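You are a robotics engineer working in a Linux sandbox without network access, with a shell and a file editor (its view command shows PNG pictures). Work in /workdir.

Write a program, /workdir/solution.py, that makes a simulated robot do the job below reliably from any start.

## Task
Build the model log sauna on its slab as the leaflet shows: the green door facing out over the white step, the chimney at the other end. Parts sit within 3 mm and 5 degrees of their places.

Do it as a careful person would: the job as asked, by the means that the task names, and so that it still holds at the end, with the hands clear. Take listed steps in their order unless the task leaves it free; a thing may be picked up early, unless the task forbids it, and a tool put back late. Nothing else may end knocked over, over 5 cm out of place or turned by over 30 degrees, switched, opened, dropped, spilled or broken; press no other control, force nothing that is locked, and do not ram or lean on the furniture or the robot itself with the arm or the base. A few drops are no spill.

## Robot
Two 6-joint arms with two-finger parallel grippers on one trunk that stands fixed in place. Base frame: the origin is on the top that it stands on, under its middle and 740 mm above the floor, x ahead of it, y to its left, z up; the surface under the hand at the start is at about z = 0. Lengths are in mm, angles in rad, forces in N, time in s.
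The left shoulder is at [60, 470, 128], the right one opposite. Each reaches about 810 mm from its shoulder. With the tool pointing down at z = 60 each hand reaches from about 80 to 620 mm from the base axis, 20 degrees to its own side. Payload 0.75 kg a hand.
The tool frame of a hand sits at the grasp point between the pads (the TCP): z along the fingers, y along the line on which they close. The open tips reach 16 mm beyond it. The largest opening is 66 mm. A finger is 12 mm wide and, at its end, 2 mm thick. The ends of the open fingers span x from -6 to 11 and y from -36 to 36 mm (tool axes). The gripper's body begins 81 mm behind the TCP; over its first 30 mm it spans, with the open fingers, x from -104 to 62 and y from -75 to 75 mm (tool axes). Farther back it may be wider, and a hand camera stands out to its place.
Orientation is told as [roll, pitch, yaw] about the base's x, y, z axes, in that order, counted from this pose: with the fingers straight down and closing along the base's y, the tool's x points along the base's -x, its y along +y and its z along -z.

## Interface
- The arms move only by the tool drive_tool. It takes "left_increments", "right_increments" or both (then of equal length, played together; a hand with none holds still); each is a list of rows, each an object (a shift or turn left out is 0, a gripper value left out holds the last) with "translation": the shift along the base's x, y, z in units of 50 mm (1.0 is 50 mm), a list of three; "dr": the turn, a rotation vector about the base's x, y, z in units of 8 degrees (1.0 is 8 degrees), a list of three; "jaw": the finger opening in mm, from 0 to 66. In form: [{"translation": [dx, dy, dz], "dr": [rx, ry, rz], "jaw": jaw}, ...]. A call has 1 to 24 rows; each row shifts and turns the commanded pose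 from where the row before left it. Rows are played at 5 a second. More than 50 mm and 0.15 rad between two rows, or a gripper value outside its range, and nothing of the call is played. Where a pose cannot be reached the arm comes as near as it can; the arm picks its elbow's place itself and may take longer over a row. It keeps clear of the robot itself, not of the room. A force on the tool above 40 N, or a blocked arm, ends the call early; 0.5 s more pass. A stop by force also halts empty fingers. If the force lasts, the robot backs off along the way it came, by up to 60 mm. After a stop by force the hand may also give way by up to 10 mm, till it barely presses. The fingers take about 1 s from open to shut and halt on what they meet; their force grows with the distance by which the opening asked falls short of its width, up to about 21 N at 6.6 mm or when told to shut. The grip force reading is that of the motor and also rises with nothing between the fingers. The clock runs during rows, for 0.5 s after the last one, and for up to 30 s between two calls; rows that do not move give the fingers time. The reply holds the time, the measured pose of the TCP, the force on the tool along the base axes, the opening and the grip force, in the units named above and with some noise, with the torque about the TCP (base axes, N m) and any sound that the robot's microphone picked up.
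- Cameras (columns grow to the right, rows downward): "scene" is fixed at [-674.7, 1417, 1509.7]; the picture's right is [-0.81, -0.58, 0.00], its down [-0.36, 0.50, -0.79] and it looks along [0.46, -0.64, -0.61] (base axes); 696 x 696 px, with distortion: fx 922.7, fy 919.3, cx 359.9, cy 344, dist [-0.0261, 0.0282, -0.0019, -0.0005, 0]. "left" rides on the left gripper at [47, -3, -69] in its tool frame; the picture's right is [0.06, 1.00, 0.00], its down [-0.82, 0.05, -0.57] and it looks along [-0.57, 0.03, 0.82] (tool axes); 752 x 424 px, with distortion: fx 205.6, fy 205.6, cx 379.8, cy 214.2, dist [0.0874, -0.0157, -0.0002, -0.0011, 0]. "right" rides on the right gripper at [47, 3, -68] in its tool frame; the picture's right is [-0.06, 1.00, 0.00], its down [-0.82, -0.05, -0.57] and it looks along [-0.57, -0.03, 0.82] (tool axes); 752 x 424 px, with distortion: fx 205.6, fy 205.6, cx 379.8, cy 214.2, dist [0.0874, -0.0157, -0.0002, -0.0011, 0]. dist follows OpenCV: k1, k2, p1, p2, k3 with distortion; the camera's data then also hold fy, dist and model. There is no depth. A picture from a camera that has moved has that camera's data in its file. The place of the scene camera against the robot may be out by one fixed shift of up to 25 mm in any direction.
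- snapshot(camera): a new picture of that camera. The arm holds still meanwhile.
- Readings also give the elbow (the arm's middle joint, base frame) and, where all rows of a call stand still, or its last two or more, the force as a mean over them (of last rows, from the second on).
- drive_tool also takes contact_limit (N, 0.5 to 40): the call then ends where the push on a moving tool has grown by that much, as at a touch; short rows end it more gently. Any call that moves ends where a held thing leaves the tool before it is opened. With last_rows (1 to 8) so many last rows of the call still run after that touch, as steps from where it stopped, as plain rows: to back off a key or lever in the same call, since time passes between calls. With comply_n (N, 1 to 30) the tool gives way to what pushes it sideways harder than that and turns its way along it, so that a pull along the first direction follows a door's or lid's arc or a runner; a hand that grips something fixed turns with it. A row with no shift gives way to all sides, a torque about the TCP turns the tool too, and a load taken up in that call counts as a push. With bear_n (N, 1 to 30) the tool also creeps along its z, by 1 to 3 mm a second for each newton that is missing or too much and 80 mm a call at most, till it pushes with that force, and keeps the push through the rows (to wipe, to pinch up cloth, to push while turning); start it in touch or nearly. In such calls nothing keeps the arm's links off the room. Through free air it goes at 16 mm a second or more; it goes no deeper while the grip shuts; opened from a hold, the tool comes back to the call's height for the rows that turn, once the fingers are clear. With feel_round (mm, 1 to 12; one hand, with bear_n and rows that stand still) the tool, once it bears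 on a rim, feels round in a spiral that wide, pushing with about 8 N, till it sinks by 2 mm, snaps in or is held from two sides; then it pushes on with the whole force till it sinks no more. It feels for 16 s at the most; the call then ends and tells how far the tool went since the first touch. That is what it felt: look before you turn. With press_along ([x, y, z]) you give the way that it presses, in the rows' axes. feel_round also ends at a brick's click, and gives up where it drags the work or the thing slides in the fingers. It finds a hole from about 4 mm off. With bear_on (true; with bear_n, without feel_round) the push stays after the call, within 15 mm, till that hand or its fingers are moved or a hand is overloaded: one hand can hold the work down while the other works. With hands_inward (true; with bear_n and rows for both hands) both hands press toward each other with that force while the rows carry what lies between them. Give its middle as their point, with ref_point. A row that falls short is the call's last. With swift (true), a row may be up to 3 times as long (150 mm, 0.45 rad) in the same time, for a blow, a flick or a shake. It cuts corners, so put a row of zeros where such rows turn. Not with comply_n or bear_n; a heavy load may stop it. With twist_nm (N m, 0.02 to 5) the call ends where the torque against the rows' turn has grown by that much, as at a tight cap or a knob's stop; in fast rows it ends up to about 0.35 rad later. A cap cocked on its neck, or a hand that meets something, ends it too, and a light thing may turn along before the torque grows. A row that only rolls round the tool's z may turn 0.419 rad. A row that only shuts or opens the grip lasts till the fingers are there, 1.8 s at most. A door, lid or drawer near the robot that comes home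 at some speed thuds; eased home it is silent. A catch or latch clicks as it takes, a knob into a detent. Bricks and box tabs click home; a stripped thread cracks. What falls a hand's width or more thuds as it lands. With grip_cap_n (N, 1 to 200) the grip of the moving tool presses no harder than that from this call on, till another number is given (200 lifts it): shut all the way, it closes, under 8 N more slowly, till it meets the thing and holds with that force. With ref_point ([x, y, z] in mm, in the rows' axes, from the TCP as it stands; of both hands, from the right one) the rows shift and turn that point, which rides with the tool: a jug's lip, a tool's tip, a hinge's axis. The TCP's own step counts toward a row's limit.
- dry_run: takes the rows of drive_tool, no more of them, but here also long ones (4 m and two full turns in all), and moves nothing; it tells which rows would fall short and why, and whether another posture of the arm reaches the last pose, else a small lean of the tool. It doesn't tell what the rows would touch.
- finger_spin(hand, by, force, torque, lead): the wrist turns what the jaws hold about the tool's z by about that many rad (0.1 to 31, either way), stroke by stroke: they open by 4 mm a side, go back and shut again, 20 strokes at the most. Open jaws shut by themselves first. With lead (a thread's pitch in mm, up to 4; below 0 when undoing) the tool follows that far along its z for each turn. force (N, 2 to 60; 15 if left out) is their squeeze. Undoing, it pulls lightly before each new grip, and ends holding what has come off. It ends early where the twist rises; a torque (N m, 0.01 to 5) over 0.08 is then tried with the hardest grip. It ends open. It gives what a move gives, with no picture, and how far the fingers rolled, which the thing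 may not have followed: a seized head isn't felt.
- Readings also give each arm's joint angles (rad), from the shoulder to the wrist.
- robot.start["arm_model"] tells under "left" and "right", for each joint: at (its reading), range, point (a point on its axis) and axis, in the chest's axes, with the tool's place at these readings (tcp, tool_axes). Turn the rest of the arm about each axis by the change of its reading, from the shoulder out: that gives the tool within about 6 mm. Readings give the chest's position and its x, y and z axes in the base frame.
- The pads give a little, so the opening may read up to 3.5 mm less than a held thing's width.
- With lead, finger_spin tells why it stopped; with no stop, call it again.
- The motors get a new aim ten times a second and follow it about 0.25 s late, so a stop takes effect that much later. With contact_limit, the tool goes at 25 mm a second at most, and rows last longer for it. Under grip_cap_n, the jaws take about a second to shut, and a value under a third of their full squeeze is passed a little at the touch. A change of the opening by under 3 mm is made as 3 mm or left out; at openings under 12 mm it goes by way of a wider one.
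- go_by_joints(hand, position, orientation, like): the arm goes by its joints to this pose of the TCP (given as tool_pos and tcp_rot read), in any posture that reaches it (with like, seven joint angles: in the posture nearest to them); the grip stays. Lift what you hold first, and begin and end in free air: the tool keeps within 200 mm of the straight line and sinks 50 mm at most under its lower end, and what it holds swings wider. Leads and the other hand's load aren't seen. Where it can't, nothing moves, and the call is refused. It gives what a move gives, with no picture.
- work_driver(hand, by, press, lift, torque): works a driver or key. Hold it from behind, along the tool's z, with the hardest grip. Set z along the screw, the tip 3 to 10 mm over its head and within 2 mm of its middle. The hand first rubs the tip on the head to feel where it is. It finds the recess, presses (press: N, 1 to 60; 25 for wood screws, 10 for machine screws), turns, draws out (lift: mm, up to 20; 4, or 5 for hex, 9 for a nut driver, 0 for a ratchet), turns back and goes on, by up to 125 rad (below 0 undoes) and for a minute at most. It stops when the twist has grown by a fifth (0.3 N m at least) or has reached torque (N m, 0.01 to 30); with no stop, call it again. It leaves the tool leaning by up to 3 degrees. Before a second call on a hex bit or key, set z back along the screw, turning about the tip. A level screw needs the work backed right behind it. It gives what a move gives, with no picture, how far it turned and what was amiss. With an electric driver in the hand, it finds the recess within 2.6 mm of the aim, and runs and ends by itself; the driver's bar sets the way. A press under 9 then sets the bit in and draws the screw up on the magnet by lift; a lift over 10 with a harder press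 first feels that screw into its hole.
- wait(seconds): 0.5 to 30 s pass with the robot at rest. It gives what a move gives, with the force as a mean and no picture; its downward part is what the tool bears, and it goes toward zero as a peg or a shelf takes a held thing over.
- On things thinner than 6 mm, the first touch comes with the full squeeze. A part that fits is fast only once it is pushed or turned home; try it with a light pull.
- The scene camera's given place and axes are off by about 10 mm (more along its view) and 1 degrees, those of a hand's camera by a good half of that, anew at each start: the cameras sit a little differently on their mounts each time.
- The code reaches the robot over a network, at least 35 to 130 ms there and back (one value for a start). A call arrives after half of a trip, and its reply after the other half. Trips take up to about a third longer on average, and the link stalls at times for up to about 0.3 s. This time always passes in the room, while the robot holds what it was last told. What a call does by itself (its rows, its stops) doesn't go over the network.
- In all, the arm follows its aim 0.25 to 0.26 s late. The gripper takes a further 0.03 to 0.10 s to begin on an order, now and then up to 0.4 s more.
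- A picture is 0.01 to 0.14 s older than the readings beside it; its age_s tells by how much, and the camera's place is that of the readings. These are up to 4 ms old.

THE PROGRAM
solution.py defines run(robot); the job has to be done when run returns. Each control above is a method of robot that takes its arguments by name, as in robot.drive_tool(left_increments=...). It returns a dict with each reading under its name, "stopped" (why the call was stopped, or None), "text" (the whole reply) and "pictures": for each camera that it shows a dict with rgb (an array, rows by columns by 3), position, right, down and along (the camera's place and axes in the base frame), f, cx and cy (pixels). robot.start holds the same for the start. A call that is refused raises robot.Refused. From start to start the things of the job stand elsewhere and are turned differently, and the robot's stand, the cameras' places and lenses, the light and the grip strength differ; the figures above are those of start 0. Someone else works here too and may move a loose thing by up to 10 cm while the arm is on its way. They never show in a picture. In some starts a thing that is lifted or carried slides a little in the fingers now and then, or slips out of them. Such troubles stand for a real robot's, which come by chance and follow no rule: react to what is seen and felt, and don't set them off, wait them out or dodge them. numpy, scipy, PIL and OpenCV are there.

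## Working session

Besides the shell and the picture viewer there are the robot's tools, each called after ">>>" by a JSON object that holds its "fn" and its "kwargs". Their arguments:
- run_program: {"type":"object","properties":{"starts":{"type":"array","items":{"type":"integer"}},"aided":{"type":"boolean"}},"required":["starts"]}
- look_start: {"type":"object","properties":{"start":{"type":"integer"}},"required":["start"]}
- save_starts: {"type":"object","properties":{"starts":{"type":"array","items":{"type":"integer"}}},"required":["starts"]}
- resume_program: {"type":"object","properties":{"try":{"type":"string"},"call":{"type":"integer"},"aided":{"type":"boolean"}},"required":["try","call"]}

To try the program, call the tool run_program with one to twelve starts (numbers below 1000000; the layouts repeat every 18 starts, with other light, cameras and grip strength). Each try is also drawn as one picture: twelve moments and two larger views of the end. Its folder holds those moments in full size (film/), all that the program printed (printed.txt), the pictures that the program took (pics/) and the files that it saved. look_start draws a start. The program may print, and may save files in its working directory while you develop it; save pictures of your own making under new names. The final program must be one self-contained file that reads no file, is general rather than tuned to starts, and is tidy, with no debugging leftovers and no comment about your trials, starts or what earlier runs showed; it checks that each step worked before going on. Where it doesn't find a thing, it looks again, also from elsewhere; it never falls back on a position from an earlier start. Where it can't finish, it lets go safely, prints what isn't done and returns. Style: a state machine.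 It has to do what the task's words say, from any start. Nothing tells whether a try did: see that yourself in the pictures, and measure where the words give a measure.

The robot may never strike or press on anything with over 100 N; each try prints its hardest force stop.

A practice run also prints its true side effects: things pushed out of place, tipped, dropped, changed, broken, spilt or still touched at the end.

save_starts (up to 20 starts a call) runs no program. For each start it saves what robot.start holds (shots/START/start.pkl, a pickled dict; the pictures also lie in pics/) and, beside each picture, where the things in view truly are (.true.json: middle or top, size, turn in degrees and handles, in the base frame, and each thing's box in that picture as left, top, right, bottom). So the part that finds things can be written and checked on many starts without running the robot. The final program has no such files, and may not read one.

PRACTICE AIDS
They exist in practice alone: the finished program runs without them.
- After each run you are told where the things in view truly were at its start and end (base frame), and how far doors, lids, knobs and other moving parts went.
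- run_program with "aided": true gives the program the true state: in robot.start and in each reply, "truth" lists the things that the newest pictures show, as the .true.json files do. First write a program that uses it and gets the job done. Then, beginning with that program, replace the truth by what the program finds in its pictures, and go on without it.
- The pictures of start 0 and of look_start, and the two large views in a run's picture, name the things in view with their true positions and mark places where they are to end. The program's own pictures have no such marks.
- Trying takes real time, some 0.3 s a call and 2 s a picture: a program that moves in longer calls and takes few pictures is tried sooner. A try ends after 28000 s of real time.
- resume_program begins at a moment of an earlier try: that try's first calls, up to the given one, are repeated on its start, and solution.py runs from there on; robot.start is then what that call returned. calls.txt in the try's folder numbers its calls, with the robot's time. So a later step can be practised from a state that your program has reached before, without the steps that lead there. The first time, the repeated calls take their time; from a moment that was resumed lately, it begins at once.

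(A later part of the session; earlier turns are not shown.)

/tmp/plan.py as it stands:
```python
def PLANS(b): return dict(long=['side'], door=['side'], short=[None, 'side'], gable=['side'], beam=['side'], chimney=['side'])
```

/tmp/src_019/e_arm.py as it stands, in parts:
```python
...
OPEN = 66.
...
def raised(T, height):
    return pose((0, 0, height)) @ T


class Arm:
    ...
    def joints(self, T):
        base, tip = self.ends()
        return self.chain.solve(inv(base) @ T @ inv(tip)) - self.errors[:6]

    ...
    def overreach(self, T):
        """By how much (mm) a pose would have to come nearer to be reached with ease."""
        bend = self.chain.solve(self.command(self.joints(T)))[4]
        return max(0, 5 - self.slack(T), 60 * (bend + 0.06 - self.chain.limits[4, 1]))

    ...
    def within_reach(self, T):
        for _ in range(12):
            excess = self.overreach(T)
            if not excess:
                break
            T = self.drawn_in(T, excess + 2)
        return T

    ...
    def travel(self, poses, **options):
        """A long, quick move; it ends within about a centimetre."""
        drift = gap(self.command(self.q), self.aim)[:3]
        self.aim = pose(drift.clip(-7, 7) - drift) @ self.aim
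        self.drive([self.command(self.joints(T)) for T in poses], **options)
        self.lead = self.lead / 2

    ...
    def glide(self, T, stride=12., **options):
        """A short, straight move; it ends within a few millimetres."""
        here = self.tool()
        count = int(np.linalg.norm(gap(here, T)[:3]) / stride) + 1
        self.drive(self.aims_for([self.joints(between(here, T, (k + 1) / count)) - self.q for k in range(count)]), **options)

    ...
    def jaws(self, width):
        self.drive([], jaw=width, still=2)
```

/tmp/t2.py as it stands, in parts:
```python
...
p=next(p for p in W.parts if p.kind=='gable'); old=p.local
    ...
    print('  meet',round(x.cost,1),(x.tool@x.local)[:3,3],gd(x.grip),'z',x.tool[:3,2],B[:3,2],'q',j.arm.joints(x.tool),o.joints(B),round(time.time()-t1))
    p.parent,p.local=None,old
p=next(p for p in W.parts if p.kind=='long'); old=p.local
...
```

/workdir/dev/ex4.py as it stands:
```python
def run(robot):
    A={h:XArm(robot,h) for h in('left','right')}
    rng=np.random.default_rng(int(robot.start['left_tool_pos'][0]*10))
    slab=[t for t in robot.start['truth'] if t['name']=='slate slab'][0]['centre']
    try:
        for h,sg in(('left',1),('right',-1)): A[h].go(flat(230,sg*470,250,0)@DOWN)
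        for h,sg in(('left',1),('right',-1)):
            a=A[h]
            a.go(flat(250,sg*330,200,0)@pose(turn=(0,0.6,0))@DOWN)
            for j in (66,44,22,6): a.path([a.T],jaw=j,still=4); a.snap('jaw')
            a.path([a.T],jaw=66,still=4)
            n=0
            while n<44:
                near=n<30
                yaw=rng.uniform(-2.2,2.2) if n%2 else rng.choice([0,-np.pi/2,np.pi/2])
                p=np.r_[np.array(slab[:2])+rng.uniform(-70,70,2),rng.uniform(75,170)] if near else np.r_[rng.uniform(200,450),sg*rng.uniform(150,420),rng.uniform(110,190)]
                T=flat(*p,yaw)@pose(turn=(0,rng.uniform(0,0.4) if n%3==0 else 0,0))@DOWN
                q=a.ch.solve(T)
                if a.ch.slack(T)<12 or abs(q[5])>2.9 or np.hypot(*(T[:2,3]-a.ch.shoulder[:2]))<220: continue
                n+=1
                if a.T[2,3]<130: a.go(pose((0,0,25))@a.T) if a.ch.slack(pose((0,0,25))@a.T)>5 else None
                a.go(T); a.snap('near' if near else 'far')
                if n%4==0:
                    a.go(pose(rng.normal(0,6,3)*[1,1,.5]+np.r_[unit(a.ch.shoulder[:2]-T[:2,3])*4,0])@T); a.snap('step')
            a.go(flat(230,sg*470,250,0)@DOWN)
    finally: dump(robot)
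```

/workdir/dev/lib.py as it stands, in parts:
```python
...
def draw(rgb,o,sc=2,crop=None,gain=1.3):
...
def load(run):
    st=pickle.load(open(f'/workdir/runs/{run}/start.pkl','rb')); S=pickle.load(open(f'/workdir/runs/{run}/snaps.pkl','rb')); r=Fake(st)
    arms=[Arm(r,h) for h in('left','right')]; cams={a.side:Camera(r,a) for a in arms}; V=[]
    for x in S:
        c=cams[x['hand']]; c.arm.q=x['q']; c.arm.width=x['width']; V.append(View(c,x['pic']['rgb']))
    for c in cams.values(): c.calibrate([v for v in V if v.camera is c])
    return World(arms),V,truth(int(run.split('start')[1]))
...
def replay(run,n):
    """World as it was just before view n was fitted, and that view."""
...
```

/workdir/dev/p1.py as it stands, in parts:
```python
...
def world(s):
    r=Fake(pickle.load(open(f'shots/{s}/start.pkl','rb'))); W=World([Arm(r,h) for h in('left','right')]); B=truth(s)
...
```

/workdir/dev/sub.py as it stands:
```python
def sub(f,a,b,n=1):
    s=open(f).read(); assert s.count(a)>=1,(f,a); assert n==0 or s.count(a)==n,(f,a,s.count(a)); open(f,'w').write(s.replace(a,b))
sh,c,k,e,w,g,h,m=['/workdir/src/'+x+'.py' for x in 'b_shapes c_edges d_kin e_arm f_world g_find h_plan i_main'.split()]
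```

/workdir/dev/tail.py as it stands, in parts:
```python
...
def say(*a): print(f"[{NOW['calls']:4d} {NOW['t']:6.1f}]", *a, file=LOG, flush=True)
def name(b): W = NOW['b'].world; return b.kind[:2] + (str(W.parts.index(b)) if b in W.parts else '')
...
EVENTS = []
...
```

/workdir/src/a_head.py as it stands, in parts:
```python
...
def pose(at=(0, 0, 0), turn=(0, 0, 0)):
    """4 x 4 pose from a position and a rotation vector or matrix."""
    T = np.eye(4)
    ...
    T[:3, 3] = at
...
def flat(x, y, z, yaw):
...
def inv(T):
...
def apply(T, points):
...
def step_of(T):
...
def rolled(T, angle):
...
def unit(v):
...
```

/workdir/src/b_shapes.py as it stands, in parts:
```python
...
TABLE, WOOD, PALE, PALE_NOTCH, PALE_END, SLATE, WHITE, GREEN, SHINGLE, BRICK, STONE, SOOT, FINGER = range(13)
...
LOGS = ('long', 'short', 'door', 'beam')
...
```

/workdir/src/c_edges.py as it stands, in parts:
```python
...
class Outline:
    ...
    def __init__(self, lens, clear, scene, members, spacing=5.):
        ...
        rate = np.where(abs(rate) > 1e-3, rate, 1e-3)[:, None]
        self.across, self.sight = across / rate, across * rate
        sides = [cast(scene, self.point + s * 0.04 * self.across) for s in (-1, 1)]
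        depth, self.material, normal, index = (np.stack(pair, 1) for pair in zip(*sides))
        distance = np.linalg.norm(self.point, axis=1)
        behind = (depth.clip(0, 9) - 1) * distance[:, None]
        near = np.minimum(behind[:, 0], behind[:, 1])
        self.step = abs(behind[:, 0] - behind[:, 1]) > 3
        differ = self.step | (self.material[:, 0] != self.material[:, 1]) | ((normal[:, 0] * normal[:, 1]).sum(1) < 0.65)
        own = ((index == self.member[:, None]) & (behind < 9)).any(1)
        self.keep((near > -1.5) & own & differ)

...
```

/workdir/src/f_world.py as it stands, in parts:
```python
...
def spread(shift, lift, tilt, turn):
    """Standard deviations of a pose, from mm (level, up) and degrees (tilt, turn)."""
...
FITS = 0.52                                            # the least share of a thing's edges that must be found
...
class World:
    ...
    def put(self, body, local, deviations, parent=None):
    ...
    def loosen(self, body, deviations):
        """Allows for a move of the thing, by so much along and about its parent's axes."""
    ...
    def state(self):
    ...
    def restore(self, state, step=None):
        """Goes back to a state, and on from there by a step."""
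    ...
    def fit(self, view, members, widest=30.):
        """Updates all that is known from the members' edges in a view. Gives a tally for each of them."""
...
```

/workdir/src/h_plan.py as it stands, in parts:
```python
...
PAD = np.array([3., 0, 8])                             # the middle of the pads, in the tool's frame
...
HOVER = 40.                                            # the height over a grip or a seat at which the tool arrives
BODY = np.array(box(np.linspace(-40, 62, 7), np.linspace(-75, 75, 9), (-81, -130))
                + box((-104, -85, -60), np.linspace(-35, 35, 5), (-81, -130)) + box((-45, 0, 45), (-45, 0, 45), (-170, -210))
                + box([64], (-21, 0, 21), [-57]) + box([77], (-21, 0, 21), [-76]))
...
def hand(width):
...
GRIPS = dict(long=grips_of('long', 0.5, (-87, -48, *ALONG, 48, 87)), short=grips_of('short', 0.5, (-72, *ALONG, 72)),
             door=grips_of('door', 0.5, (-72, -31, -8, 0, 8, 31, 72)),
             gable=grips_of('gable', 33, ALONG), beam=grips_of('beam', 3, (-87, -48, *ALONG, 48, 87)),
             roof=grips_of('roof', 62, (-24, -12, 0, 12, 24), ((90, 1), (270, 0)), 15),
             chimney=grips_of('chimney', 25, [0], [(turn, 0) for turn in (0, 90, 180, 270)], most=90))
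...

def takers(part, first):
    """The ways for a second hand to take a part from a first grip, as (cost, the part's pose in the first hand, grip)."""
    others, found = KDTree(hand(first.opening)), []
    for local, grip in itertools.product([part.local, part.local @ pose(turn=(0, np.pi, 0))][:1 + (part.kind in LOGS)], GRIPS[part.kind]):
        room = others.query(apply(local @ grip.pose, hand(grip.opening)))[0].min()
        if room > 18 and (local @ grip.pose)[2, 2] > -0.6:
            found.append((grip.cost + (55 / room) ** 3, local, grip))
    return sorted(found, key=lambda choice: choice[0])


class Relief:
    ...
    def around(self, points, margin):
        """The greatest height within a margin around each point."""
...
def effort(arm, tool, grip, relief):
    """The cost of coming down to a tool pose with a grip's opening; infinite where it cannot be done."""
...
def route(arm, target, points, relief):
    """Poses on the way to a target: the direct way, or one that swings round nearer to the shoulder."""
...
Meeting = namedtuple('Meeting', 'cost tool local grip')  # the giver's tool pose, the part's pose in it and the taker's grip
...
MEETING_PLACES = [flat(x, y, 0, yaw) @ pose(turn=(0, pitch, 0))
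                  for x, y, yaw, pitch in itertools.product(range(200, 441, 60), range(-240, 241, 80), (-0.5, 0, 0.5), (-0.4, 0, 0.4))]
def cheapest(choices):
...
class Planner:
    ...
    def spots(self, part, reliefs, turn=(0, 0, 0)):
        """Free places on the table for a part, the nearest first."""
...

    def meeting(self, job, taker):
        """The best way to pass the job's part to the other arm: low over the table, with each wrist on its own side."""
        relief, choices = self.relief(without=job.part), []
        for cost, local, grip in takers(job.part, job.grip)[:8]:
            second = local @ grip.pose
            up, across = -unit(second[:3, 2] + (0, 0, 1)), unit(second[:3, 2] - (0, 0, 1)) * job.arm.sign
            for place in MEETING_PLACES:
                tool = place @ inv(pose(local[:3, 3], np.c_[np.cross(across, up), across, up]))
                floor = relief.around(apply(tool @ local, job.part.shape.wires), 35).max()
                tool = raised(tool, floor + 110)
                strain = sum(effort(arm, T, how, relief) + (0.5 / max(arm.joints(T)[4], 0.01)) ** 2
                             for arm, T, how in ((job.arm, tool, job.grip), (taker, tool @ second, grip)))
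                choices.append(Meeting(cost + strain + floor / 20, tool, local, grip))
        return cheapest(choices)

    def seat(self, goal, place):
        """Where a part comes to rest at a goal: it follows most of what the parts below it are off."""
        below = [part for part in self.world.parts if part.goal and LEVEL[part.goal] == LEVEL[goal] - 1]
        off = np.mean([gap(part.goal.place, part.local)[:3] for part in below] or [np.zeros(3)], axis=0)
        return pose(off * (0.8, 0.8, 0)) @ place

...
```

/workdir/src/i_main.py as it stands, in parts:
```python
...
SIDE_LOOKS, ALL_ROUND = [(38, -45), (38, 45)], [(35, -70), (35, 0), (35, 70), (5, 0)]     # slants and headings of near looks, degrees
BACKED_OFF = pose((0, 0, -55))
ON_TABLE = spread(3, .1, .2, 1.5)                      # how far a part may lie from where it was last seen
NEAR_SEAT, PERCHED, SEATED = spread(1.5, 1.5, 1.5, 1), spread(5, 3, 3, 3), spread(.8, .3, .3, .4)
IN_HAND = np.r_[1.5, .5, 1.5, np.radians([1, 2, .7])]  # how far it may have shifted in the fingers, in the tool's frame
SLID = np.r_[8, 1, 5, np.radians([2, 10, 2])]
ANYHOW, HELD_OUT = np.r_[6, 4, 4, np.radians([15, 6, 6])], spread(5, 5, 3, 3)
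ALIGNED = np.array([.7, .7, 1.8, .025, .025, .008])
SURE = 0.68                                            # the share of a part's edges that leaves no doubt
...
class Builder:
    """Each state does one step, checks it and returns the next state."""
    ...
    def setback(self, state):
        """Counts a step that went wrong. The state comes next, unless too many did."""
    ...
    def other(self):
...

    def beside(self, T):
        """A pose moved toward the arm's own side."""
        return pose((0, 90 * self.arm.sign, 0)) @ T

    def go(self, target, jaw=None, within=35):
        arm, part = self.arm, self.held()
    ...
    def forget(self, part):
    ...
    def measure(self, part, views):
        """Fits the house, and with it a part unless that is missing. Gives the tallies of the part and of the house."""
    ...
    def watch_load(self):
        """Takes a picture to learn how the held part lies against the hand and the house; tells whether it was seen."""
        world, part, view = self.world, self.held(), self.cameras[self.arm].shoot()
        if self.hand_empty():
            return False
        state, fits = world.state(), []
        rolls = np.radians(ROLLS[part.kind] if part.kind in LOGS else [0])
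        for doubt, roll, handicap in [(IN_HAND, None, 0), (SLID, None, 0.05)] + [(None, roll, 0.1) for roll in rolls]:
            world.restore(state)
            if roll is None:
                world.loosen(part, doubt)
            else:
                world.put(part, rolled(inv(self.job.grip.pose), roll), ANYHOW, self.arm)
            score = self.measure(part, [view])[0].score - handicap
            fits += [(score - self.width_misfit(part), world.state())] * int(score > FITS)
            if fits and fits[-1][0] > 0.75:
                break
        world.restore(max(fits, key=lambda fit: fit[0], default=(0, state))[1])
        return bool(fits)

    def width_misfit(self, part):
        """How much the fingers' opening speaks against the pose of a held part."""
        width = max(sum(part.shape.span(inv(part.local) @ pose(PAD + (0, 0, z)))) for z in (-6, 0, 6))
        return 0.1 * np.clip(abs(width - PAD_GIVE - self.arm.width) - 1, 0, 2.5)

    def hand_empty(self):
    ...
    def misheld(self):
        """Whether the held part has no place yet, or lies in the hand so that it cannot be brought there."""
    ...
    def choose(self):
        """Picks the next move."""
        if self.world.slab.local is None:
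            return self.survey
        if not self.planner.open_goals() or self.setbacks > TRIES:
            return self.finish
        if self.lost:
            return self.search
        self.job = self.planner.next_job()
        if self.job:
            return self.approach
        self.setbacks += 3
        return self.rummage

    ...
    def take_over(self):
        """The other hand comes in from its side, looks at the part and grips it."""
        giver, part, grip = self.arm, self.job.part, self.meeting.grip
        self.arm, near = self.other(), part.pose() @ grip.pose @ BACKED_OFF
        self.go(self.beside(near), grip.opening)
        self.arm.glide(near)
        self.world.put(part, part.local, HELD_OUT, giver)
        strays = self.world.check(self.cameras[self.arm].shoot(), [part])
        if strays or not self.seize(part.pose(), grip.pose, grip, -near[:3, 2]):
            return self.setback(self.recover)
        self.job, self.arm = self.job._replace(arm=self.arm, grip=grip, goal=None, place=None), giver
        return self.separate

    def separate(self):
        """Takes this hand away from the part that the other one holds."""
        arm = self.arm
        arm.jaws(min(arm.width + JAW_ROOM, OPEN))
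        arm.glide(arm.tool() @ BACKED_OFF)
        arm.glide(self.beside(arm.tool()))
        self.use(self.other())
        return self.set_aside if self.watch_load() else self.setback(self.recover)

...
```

```bash
cd /workdir && export OMP_NUM_THREADS=1 OPENBLAS_NUM_THREADS=1; cat > /tmp/t5.py <<'EOF'
__name__='x'
exec(open('dev/id1.py').read())
ims=[];lab=[]
for run,n in (('021_start219',176),('021_start219',177),('019_start211',67)):
    W,v=replay(run,n); p=next(p for p in W.parts if isinstance(p.parent,Arm)); s=W.state(); L=p.local
    g=min(GRIPS[p.kind],key=lambda g:np.linalg.norm((L@g.pose)[:3,3]*0+(inv(L)@np.r_[PAD,1])[:3]-g.frame[:3,3])+100*np.linalg.norm(L[:3,0]-inv(g.pose)[:3,0]))
    for r,sd in ((90,3),(90,15)):
        W.restore(s); W.put(p,rolled(inv(g.pose),np.radians(r)),np.r_[4,2,2,np.radians([sd,3,3])],p.parent); t=W.fit(v,[p])[p]
        print(n,r,sd,round(t.score,2),t.sums[:,0]/t.sums[:,1].clip(1e-9),step_of(g.pose@p.local)*[1,1,1,57,57,57]); ims.append(draw(v.rgb,W.outline,3,(300,0,460,424))); lab.append(f'{n} {sd}')
cv2.imwrite('v/a.png',np.hstack([ims[0],ims[2],ims[4]])[...,::-1])
EOF
python /tmp/t5.py
```

```text
176 90 3 0.45 [0.19 0.21 0.23 0.   0.72] [ 1.98 -0.02  0.64 89.69  0.41 -0.08]
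176 90 15 0.46 [0.2  0.24 0.27 0.   0.72] [ 1.9  -0.01  0.66 89.84  0.24  0.06]
177 90 3 0.55 [0.35 0.36 0.35 0.   0.74] [ 0.16 -0.14 -0.77 90.29  0.09  0.29]
177 90 15 0.49 [0.26 0.33 0.41 0.   0.73] [ 0.62 -0.   -0.27 93.66  0.12  0.14]
67 90 3 1.0 [1. 1. 1. 0. 1.] [ 0.05 -0.11 -3.87 89.1   0.51 -1.96]
67 90 15 1.0 [1. 1. 1. 0. 1.] [ 0.05 -0.11 -3.87 89.01  0.52 -1.95]
```

View /workdir/v/a.png

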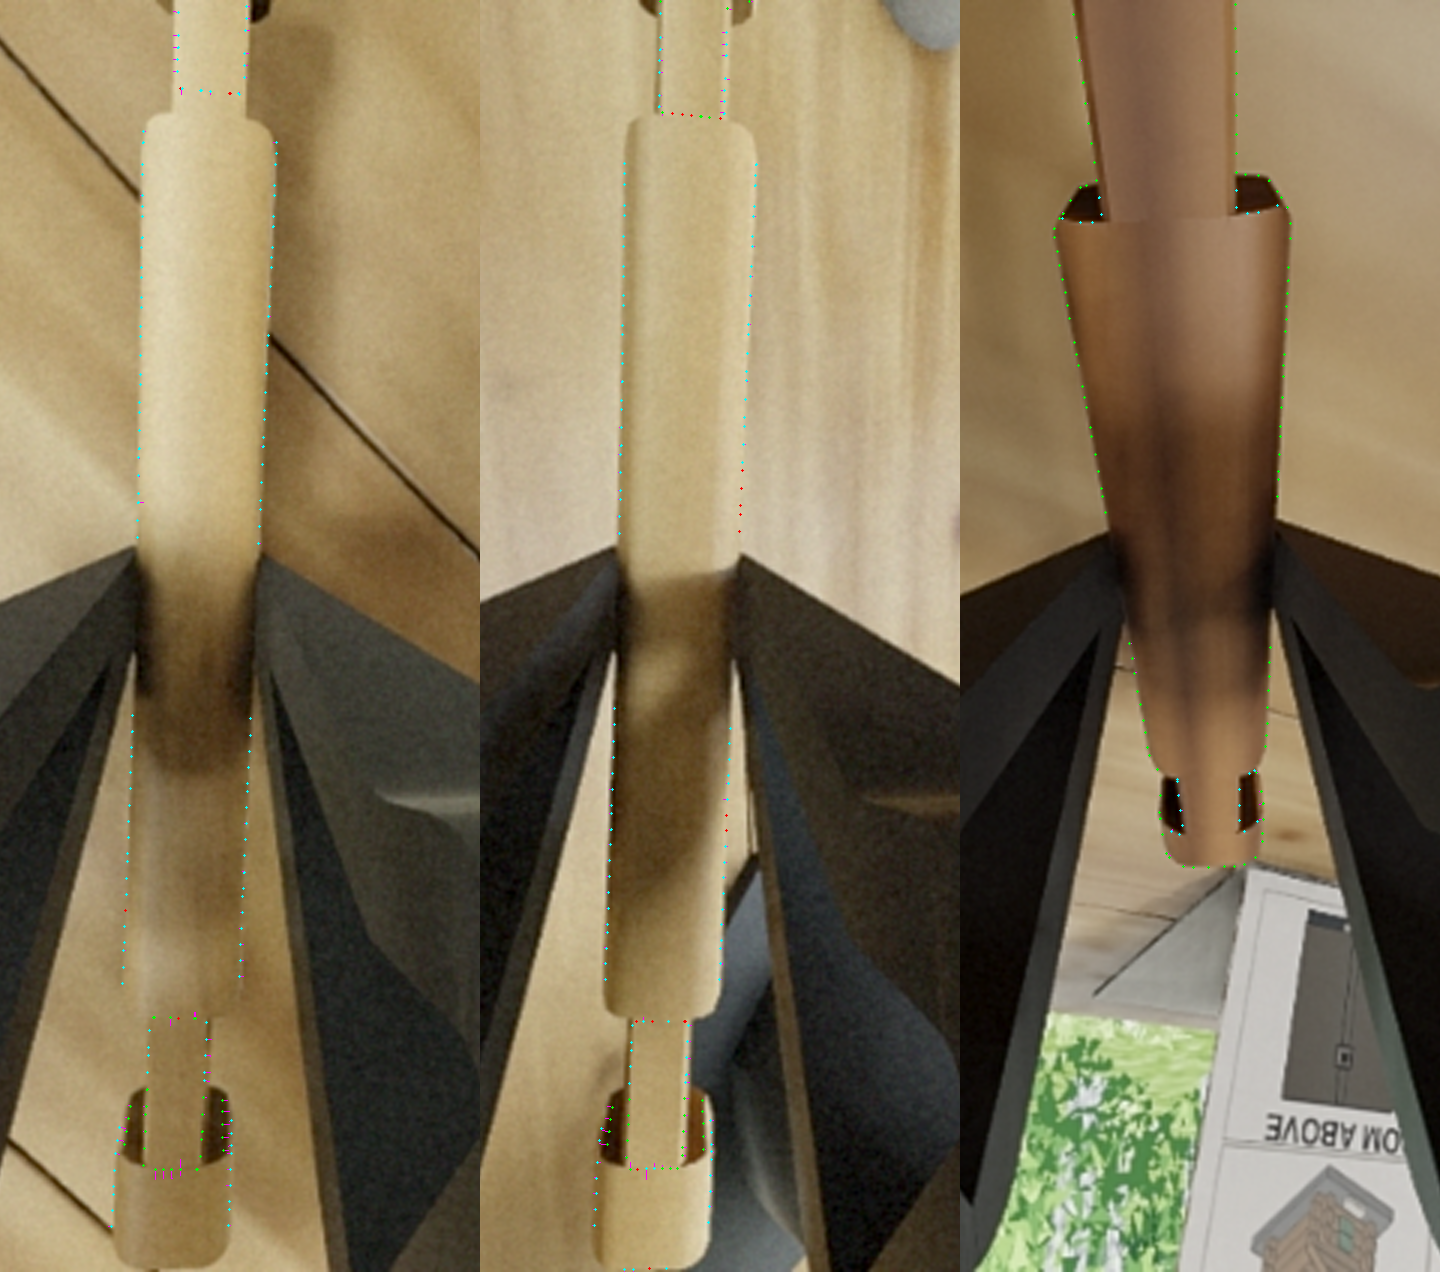

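```bash
cd /workdir && export OMP_NUM_THREADS=1 OPENBLAS_NUM_THREADS=1; cat > /tmp/ed3.py <<'EOF'
exec(open('dev/sub.py').read())
sub(c,'''        differ = self.step | (self.material[:, 0] != self.material[:, 1]) | ((normal[:, 0] * normal[:, 1]).sum(1) < 0.65)
''','''        stuff = np.where(self.material == PALE_NOTCH, PALE, self.material)
        differ = self.step | (stuff[:, 0] != stuff[:, 1]) | ((normal[:, 0] * normal[:, 1]).sum(1) < 0.65)
''')
sub(m,"BACKED_OFF = pose((0, 0, -55))\n","")
sub(h,'''def takers(part, first):''','''def retreat(arm, tool):
    """The way by which a hand leaves a hand-over: back along its fingers, then toward its own side."""
    back = tool @ pose((0, 0, -55))
    return back, pose((0, 90 * arm.sign, 0)) @ back


def takers(part, first):''')
s=open(h).read(); a=s.index('    def meeting(self, job, taker):'); b=s.index('    def seat(self, goal, place):')
s=s[:a]+'''    def meeting(self, job, taker):
        """The best way to pass the job's part to the other arm: each wrist on its own side, and as low as there is room for both hands."""
        relief, points, choices = self.relief(without=job.part), hand(OPEN), []
        for (cost, local, grip), place in itertools.product(takers(job.part, job.grip)[:6], MEETING_PLACES):
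            second = local @ grip.pose
            up, across = -unit(second[:3, 2] + (0, 0, 1)), unit(second[:3, 2] - (0, 0, 1)) * job.arm.sign
            first = place @ inv(pose(local[:3, 3], np.c_[np.cross(across, up), across, up]))
            stops = [(arm, T) for arm, tool in ((job.arm, first), (taker, first @ second)) for T in (tool, *retreat(arm, tool))]
            swept = np.vstack([apply(first @ local, job.part.shape.wires)] + [apply(T, points) for _, T in stops])
            height = max(110, 45 - relief.room(swept, 35))
            strain = sum(effort(arm, raised(T, height), grip, relief) for arm, T in stops[::3])
            if np.isfinite(strain):
                strain += sum(arm.overreach(raised(T, height)) + (0.3 / max(arm.joints(raised(T, height))[4], 0.01)) ** 2 for arm, T in stops)
                choices.append(Meeting(cost + strain + height / 30, raised(first, height), local, grip))
        return cheapest(choices)

'''+s[b:]
open(h,'w').write(s)
sub(m,'''    def beside(self, T):
        """A pose moved toward the arm's own side."""
        return pose((0, 90 * self.arm.sign, 0)) @ T

''','')
sub(m,'''        self.arm, near = self.other(), part.pose() @ grip.pose @ BACKED_OFF
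        self.go(self.beside(near), grip.opening)
''','''        self.arm = self.other()
        near, beside = retreat(self.arm, part.pose() @ grip.pose)
        self.go(beside, grip.opening)
''')
sub(m,'''        arm.glide(arm.tool() @ BACKED_OFF)
        arm.glide(self.beside(arm.tool()))
''','''        for T in retreat(arm, arm.tool()):
            arm.glide(T)
''')
s=open(m).read(); a=s.index('        state, fits = world.state(), []\n        rolls'); b=s.index('    def width_misfit')
s=s[:a]+'''        state, fits = world.state(), []
        rolls = [] if self.meeting else (0, np.pi / 2, -np.pi / 2) if part.kind in LOGS else [0]
        for doubt, roll, handicap in [(IN_HAND, None, 0), (SLID, None, 0.05)] + [(None, roll, 0.1) for roll in rolls]:
            world.restore(state)
            if roll is not None:
                world.put(part, rolled(inv(self.job.grip.pose), roll), ROLLED, self.arm)
            unseen = world.state()
            if roll is None:
                world.loosen(part, doubt)
            score = self.measure(part, [view])[0].score - handicap
            if score <= FITS:
                world.restore(unseen)
            fits.append((max(score, FITS - handicap) - self.width_misfit(part), score > FITS, world.state()))
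            if fits[-1][0] > 0.75:
                break
        _, seen, best = max(fits, key=lambda fit: fit[0])
        world.restore(best)
        return seen

'''+s[b:]
open(m,'w').write(s)
sub(m,"ANYHOW, HELD_OUT = np.r_[6, 4, 4, np.radians([15, 6, 6])], spread(5, 5, 3, 3)\n",
"""ANYHOW = np.r_[6, 4, 4, np.radians([15, 6, 6])]         # how rough a guess is, in the part's own frame
ROLLED, HELD_OUT = np.r_[5, 3, 3, np.radians([4, 6, 6])], spread(5, 5, 3, 3)
""")
sub(m,'''        """Picks the next move."""
''','''        """Picks the next move."""
        self.meeting = None
''')
EOF
python /tmp/ed3.py; python /tmp/t5.py; cat > dev/ex11.py <<'EOF'

# practice only: lets chosen parts fall, to exercise the recovery
_carry = Builder.carry
def _accident(self):
    part, job, arm = self.job.part, self.job, self.arm
    if _time.time() - T0 > 3000: raise RuntimeError('practice time is up')
    key = (part.kind, sum(p.kind == part.kind and p.goal is not None for p in self.world.parts))
    if key not in PLAN or not job.goal or self.misheld(): return _carry(self)
    how = PLAN.pop(key)
    relief = self.planner.relief(without=part); say('ACCIDENT', name(part), how); EVENTS.append(f"ACC-{name(part)}@{NOW['calls']}")
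    if how == 'side':
        c = []; roll, h = (1.25, 62) if part.kind in LOGS else (0.72, 4)
        for T in itertools.islice(self.planner.spots(part, [relief]), 150):
            for s in (1, -1):
                tool = T @ inv(part.local); axis = np.cross(tool[:3, 1], (0, 0, 1)); tool = pose(tool[:3, 3]) @ pose(turn=unit(axis) * s * roll) @ pose(-tool[:3, 3]) @ tool
                tool = raised(tool, h - apply(tool @ part.local, part.shape.points)[:, 2].min())
                room = min(relief.room(apply(X, BODY), 25) for X in (tool, retreat(arm, tool)[0]))
                c.append((effort(arm, tool, job.grip, relief) + relief.around(apply(T, part.shape.wires), 60).max() * .1 + len(c) / 100 + 100 * (room < 10), len(c), tool))
        tool = min(c)[2]; self.go(raised(tool, 25)); arm.glide(tool); arm.jaws(OPEN if part.kind in LOGS else 55); self.forget(part); arm.glide(retreat(arm, arm.tool())[0])
    elif np.ndim(how) == 0:
        points = np.vstack([hand(arm.width), apply(part.local, part.shape.wires)])
        poses = route(arm, arm.within_reach(raised(self.place() @ inv(part.local), HOVER)), points, relief); k = max(1, int(how * len(poses)) - 1)
        arm.travel(poses[:k]); arm.travel(poses[k:k + 2], jaw=job.grip.opening + 8); self.forget(part)
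    else:
        S = self.world.slab.pose()
        self.go(arm.within_reach(raised(pose(S[:3, :3] @ (*how[:2], 0)) @ self.place() @ flat(0, 0, 0, how[2]) @ inv(part.local), 30))); arm.jaws(job.grip.opening + 8); self.forget(part)
    return self.setback(self.recover)
_accident.__name__ = 'carry'; Builder.carry = _accident
_choose = Builder.choose
def _capped(self):
    if _time.time() - T0 > 3000: raise RuntimeError('practice time is up')
    return _choose(self)
_capped.__name__ = 'choose'; Builder.choose = _capped
def MAIN(b):
    global PLAN, T0
    T0 = _time.time(); p = np.array(b.robot.start['left_tool_pos'])
    PLAN = dict(min(PLANS, key=lambda x: np.linalg.norm(p - x[0]))[1]); say('PLAN', PLAN); b.run()
EOF
cat > dev/mkplan.py <<'EOF'
import pickle,sys
P=eval(open(sys.argv[1]).read())
out=[(list(map(float,pickle.load(open(f'/workdir/shots/{s}/start.pkl','rb'))['left_tool_pos'])),p) for s,p in P.items()]
print(sorted(o[0] for o in out))
open('/tmp/plan.py','w').write('PLANS = '+repr(out)+'\n')
EOF
cat > /tmp/plans.txt <<'EOF'
{100:{('long',0):'side',('gable',0):'side'},
101:{('long',2):0.8,('beam',0):'side'},
102:{('short',0):(0,15,.3),('chimney',0):'side'},
103:{('door',1):'side',('gable',1):(10,10,.2)},
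104:{('long',1):(10,0,.25),('gable',1):'side'},
105:{('short',1):0.7,('beam',0):(12,0,.15)},
106:{('door',0):(5,-14,.15),('roof',0):0.6},
107:{('long',4):(-14,5,.1),('chimney',0):(15,0,0)},
108:{('door',1):0.8,('beam',0):'side'},
109:{('gable',0):0.8,('roof',0):(10,5,.1)},
110:{('long',0):0.9,('chimney',0):0.6},
111:{('short',0):'side',('beam',0):0.8}}
EOF
python dev/mkplan.py /tmp/plans.txt; sed -i 's/^    p.parent,p.local=None,old/    p.parent,p.local=None,old/' /tmp/t2.py; python /tmp/t2.py 2>&1 | sed -n '18,27p'
```

```text
176 90 3 0.64 [0.35 0.46 0.37 0.   0.92] [ 1.86 -0.01  0.49 89.54  0.09  0.21]
176 90 15 0.84 [0.75 0.79 0.76 0.   0.93] [ 1.97 -0.02  0.51 89.36  0.11  0.21]
177 90 3 0.83 [0.75 0.93 0.99 0.   0.91] [ 1.87 -0.18  0.85 91.08  0.8  -0.45]
177 90 15 0.9 [0.96 0.86 0.97 0.   0.93] [ 2.14 -0.07  0.89 93.22  0.75 -0.47]
67 90 3 1.0 [1. 1. 1. 0. 1.] [ 0.05 -0.11 -3.87 89.1   0.51 -1.96]
67 90 15 1.0 [1. 1. 1. 0. 1.] [ 0.05 -0.11 -3.87 89.01  0.52 -1.95]
[[304.0, 181.1, 263.3], [304.4, 181.7, 264.0], [306.6, 176.2, 245.0], [308.6, 172.4, 238.0], [320.0, 150.5, 252.1], [327.4, 133.1, 243.4], [328.9, 127.7, 212.8], [330.2, 124.7, 212.2], [332.4, 116.7, 211.8], [343.8, 77.8, 211.2], [361.7, 208.5, 213.7], [374.4, 183.9, 213.1]]
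long left 0.0 at [0.  0.  0.5] lean 0 w 20.0 put_down None 5 1
  meet 15.1 [260.   0. 110.] at [87.   0.   0.5] lean -22 w 20.0 z [-0.28 -0.71 -0.65] [-0.28  0.71 -0.65] q [0.89 0.33 1.75 1.04 0.86 0.03] [ 0.73  0.45  1.59  0.99  1.01 -2.77] 27
short right 5.8 at [-72.    0.    0.5] lean 0 w 20.0 put_down None 2 1
  meet 6.9 [380.   0. 110.] at [-15.    0.    0.5] lean -22 w 20.0 z [-0.28  0.71 -0.65] [-0.28 -0.71 -0.65] q [0.77 0.38 1.65 0.99 0.98 0.02] [ 0.69  0.6   1.3   0.93  1.12 -2.66] 18
door left 1.1 at [31.   0.   0.5] lean 0 w 20.0 put_down None 2 1
  meet 12.1 [320.   0. 110.] at [31.  -0.   0.5] lean -38 w 20.0 z [-0.28 -0.71 -0.65] [-0.28  0.71 -0.65] q [0.82 0.35 1.73 1.03 0.92 2.87] [ 0.74  0.46  1.52  0.97  1.04 -2.71] 20
beam right 2.6 at [-48.   0.   3.] lean 0 w 14.0 put_down None 3 1
  meet 7.8 [320.   0. 110.] at [-30.   0.   3.] lean -30 w 14.0 z [-0.28  0.71 -0.65] [-0.28 -0.71 -0.65] q [ 0.84  0.32  1.77  1.04  0.91 -0.13] [ 0.74  0.46  1.52  0.97  1.03 -2.71] 31
gable left 1.5 at [-32.     1.5   21.62] lean 20 w 43.2 put_down None 1 2
  meet 6.9 [320. -80. 110.] at [30.  0. 33.] lean 22 w 20.0 z [-0.26 -0.75 -0.61] [-0.26  0.75 -0.61] q [ 0.94  0.51  1.39  0.99  0.89 -2.9 ] [0.53 0.26 1.85 1.05 1.11 0.5 ] 29
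```

```bash
cd /workdir && ls && ls src dev && wc -l src/*.py && cat dev/build.sh && cat dev/ex11.py && cat /tmp/plan.py | head -50
```

```text
dev
pics
runs
shots
solution.py
src
start0
v
dev:
arm1.py
arm2.py
arm3.py
arm4.py
arm5.py
arm6.py
ba0.py
ba1.py
ba2.py
ba3.pkl
ba3.py
ba3a.py
ba3v.py
base0.py
base1.py
base2.py
be1.py
bm1.py
bm1v.py
bm2.py
build.sh
cal1.py
close.pkl
col.npy
col1.py
dry.pkl
dry1.py
dry2.py
dry3.py
dry4.py
edges.pkl
ex1.py
ex10.py
ex11.py
ex2.py
ex3.py
ex4.py
ex5.py
ex6.py
ex7.py
ex8.py
ex9.py
f1.py
f2.py
f3.py
f4.py
f5.py
f6.py
f7.py
f8.py
fing.pkl
fing.py
geo.py
gl.py
grip.py
hy.py
id1.py
lay.py
lf1.py
lf2.py
lf3.py
lf4.py
lib.py
m1.py
m2.py
m3.py
m4.py
mkplan.py
mo.py
mock.py
mon.sh
mont.py
mounts.pkl
ov.py
p1.py
p2.py
parts0.pkl
parts10.pkl
parts3.pkl
plot.py
poses0.pkl
poses10.pkl
poses3.pkl
r1.py
r2.py
reach.py
sag.pkl
sag.py
sag2.py
sh1.py
sh2.py
sh3.py
sl
sn.py
src_014
sub.py
sum.py
t1.py
tail.py
vr.py
zoom.py

src:
a_head.py
b_shapes.py
c_edges.py
d_kin.py
e_arm.py
f_world.py
g_find.py
h_plan.py
i_main.py
   67 src/a_head.py
  139 src/b_shapes.py
  138 src/c_edges.py
   63 src/d_kin.py
  184 src/e_arm.py
  221 src/f_world.py
  183 src/g_find.py
  345 src/h_plan.py
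  514 src/i_main.py
 1854 total
#!/bin/sh
cd /workdir; cat src/*.py dev/tail.py "$@" > solution.py; python -c "import ast;ast.parse(open('solution.py').read())"

# practice only: lets chosen parts fall, to exercise the recovery
_carry = Builder.carry
def _accident(self):
    part, job, arm = self.job.part, self.job, self.arm
    if _time.time() - T0 > 3000: raise RuntimeError('practice time is up')
    key = (part.kind, sum(p.kind == part.kind and p.goal is not None for p in self.world.parts))
    if key not in PLAN or not job.goal or self.misheld(): return _carry(self)
    how = PLAN.pop(key)
    relief = self.planner.relief(without=part); say('ACCIDENT', name(part), how); EVENTS.append(f"ACC-{name(part)}@{NOW['calls']}")
    if how == 'side':
        c = []; roll, h = (1.25, 62) if part.kind in LOGS else (0.72, 4)
        for T in itertools.islice(self.planner.spots(part, [relief]), 150):
            for s in (1, -1):
                tool = T @ inv(part.local); axis = np.cross(tool[:3, 1], (0, 0, 1)); tool = pose(tool[:3, 3]) @ pose(turn=unit(axis) * s * roll) @ pose(-tool[:3, 3]) @ tool
                tool = raised(tool, h - apply(tool @ part.local, part.shape.points)[:, 2].min())
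                room = min(relief.room(apply(X, BODY), 25) for X in (tool, retreat(arm, tool)[0]))
                c.append((effort(arm, tool, job.grip, relief) + relief.around(apply(T, part.shape.wires), 60).max() * .1 + len(c) / 100 + 100 * (room < 10), len(c), tool))
        tool = min(c)[2]; self.go(raised(tool, 25)); arm.glide(tool); arm.jaws(OPEN if part.kind in LOGS else 55); self.forget(part); arm.glide(retreat(arm, arm.tool())[0])
    elif np.ndim(how) == 0:
        points = np.vstack([hand(arm.width), apply(part.local, part.shape.wires)])
        poses = route(arm, arm.within_reach(raised(self.place() @ inv(part.local), HOVER)), points, relief); k = max(1, int(how * len(poses)) - 1)
        arm.travel(poses[:k]); arm.travel(poses[k:k + 2], jaw=job.grip.opening + 8); self.forget(part)
    else:
        S = self.world.slab.pose()
        self.go(arm.within_reach(raised(pose(S[:3, :3] @ (*how[:2], 0)) @ self.place() @ flat(0, 0, 0, how[2]) @ inv(part.local), 30))); arm.jaws(job.grip.opening + 8); self.forget(part)
    return self.setback(self.recover)
_accident.__name__ = 'carry'; Builder.carry = _accident
_choose = Builder.choose
def _capped(self):
    if _time.time() - T0 > 3000: raise RuntimeError('practice time is up')
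    return _choose(self)
_capped.__name__ = 'choose'; Builder.choose = _capped
def MAIN(b):
    global PLAN, T0
    T0 = _time.time(); p = np.array(b.robot.start['left_tool_pos'])
    PLAN = dict(min(PLANS, key=lambda x: np.linalg.norm(p - x[0]))[1]); say('PLAN', PLAN); b.run()
PLANS = [([374.4, 183.9, 213.1], {('long', 0): 'side', ('gable', 0): 'side'}), ([306.6, 176.2, 245.0], {('long', 2): 0.8, ('beam', 0): 'side'}), ([332.4, 116.7, 211.8], {('short', 0): (0, 15, 0.3), ('chimney', 0): 'side'}), ([343.8, 77.8, 211.2], {('door', 1): 'side', ('gable', 1): (10, 10, 0.2)}), ([304.0, 181.1, 263.3], {('long', 1): (10, 0, 0.25), ('gable', 1): 'side'}), ([304.4, 181.7, 264.0], {('short', 1): 0.7, ('beam', 0): (12, 0, 0.15)}), ([327.4, 133.1, 243.4], {('door', 0): (5, -14, 0.15), ('roof', 0): 0.6}), ([328.9, 127.7, 212.8], {('long', 4): (-14, 5, 0.1), ('chimney', 0): (15, 0, 0)}), ([361.7, 208.5, 213.7], {('door', 1): 0.8, ('beam', 0): 'side'}), ([308.6, 172.4, 238.0], {('gable', 0): 0.8, ('roof', 0): (10, 5, 0.1)}), ([330.2, 124.7, 212.2], {('long', 0): 0.9, ('chimney', 0): 0.6}), ([320.0, 150.5, 252.1], {('short', 0): 'side', ('beam', 0): 0.8})]
```

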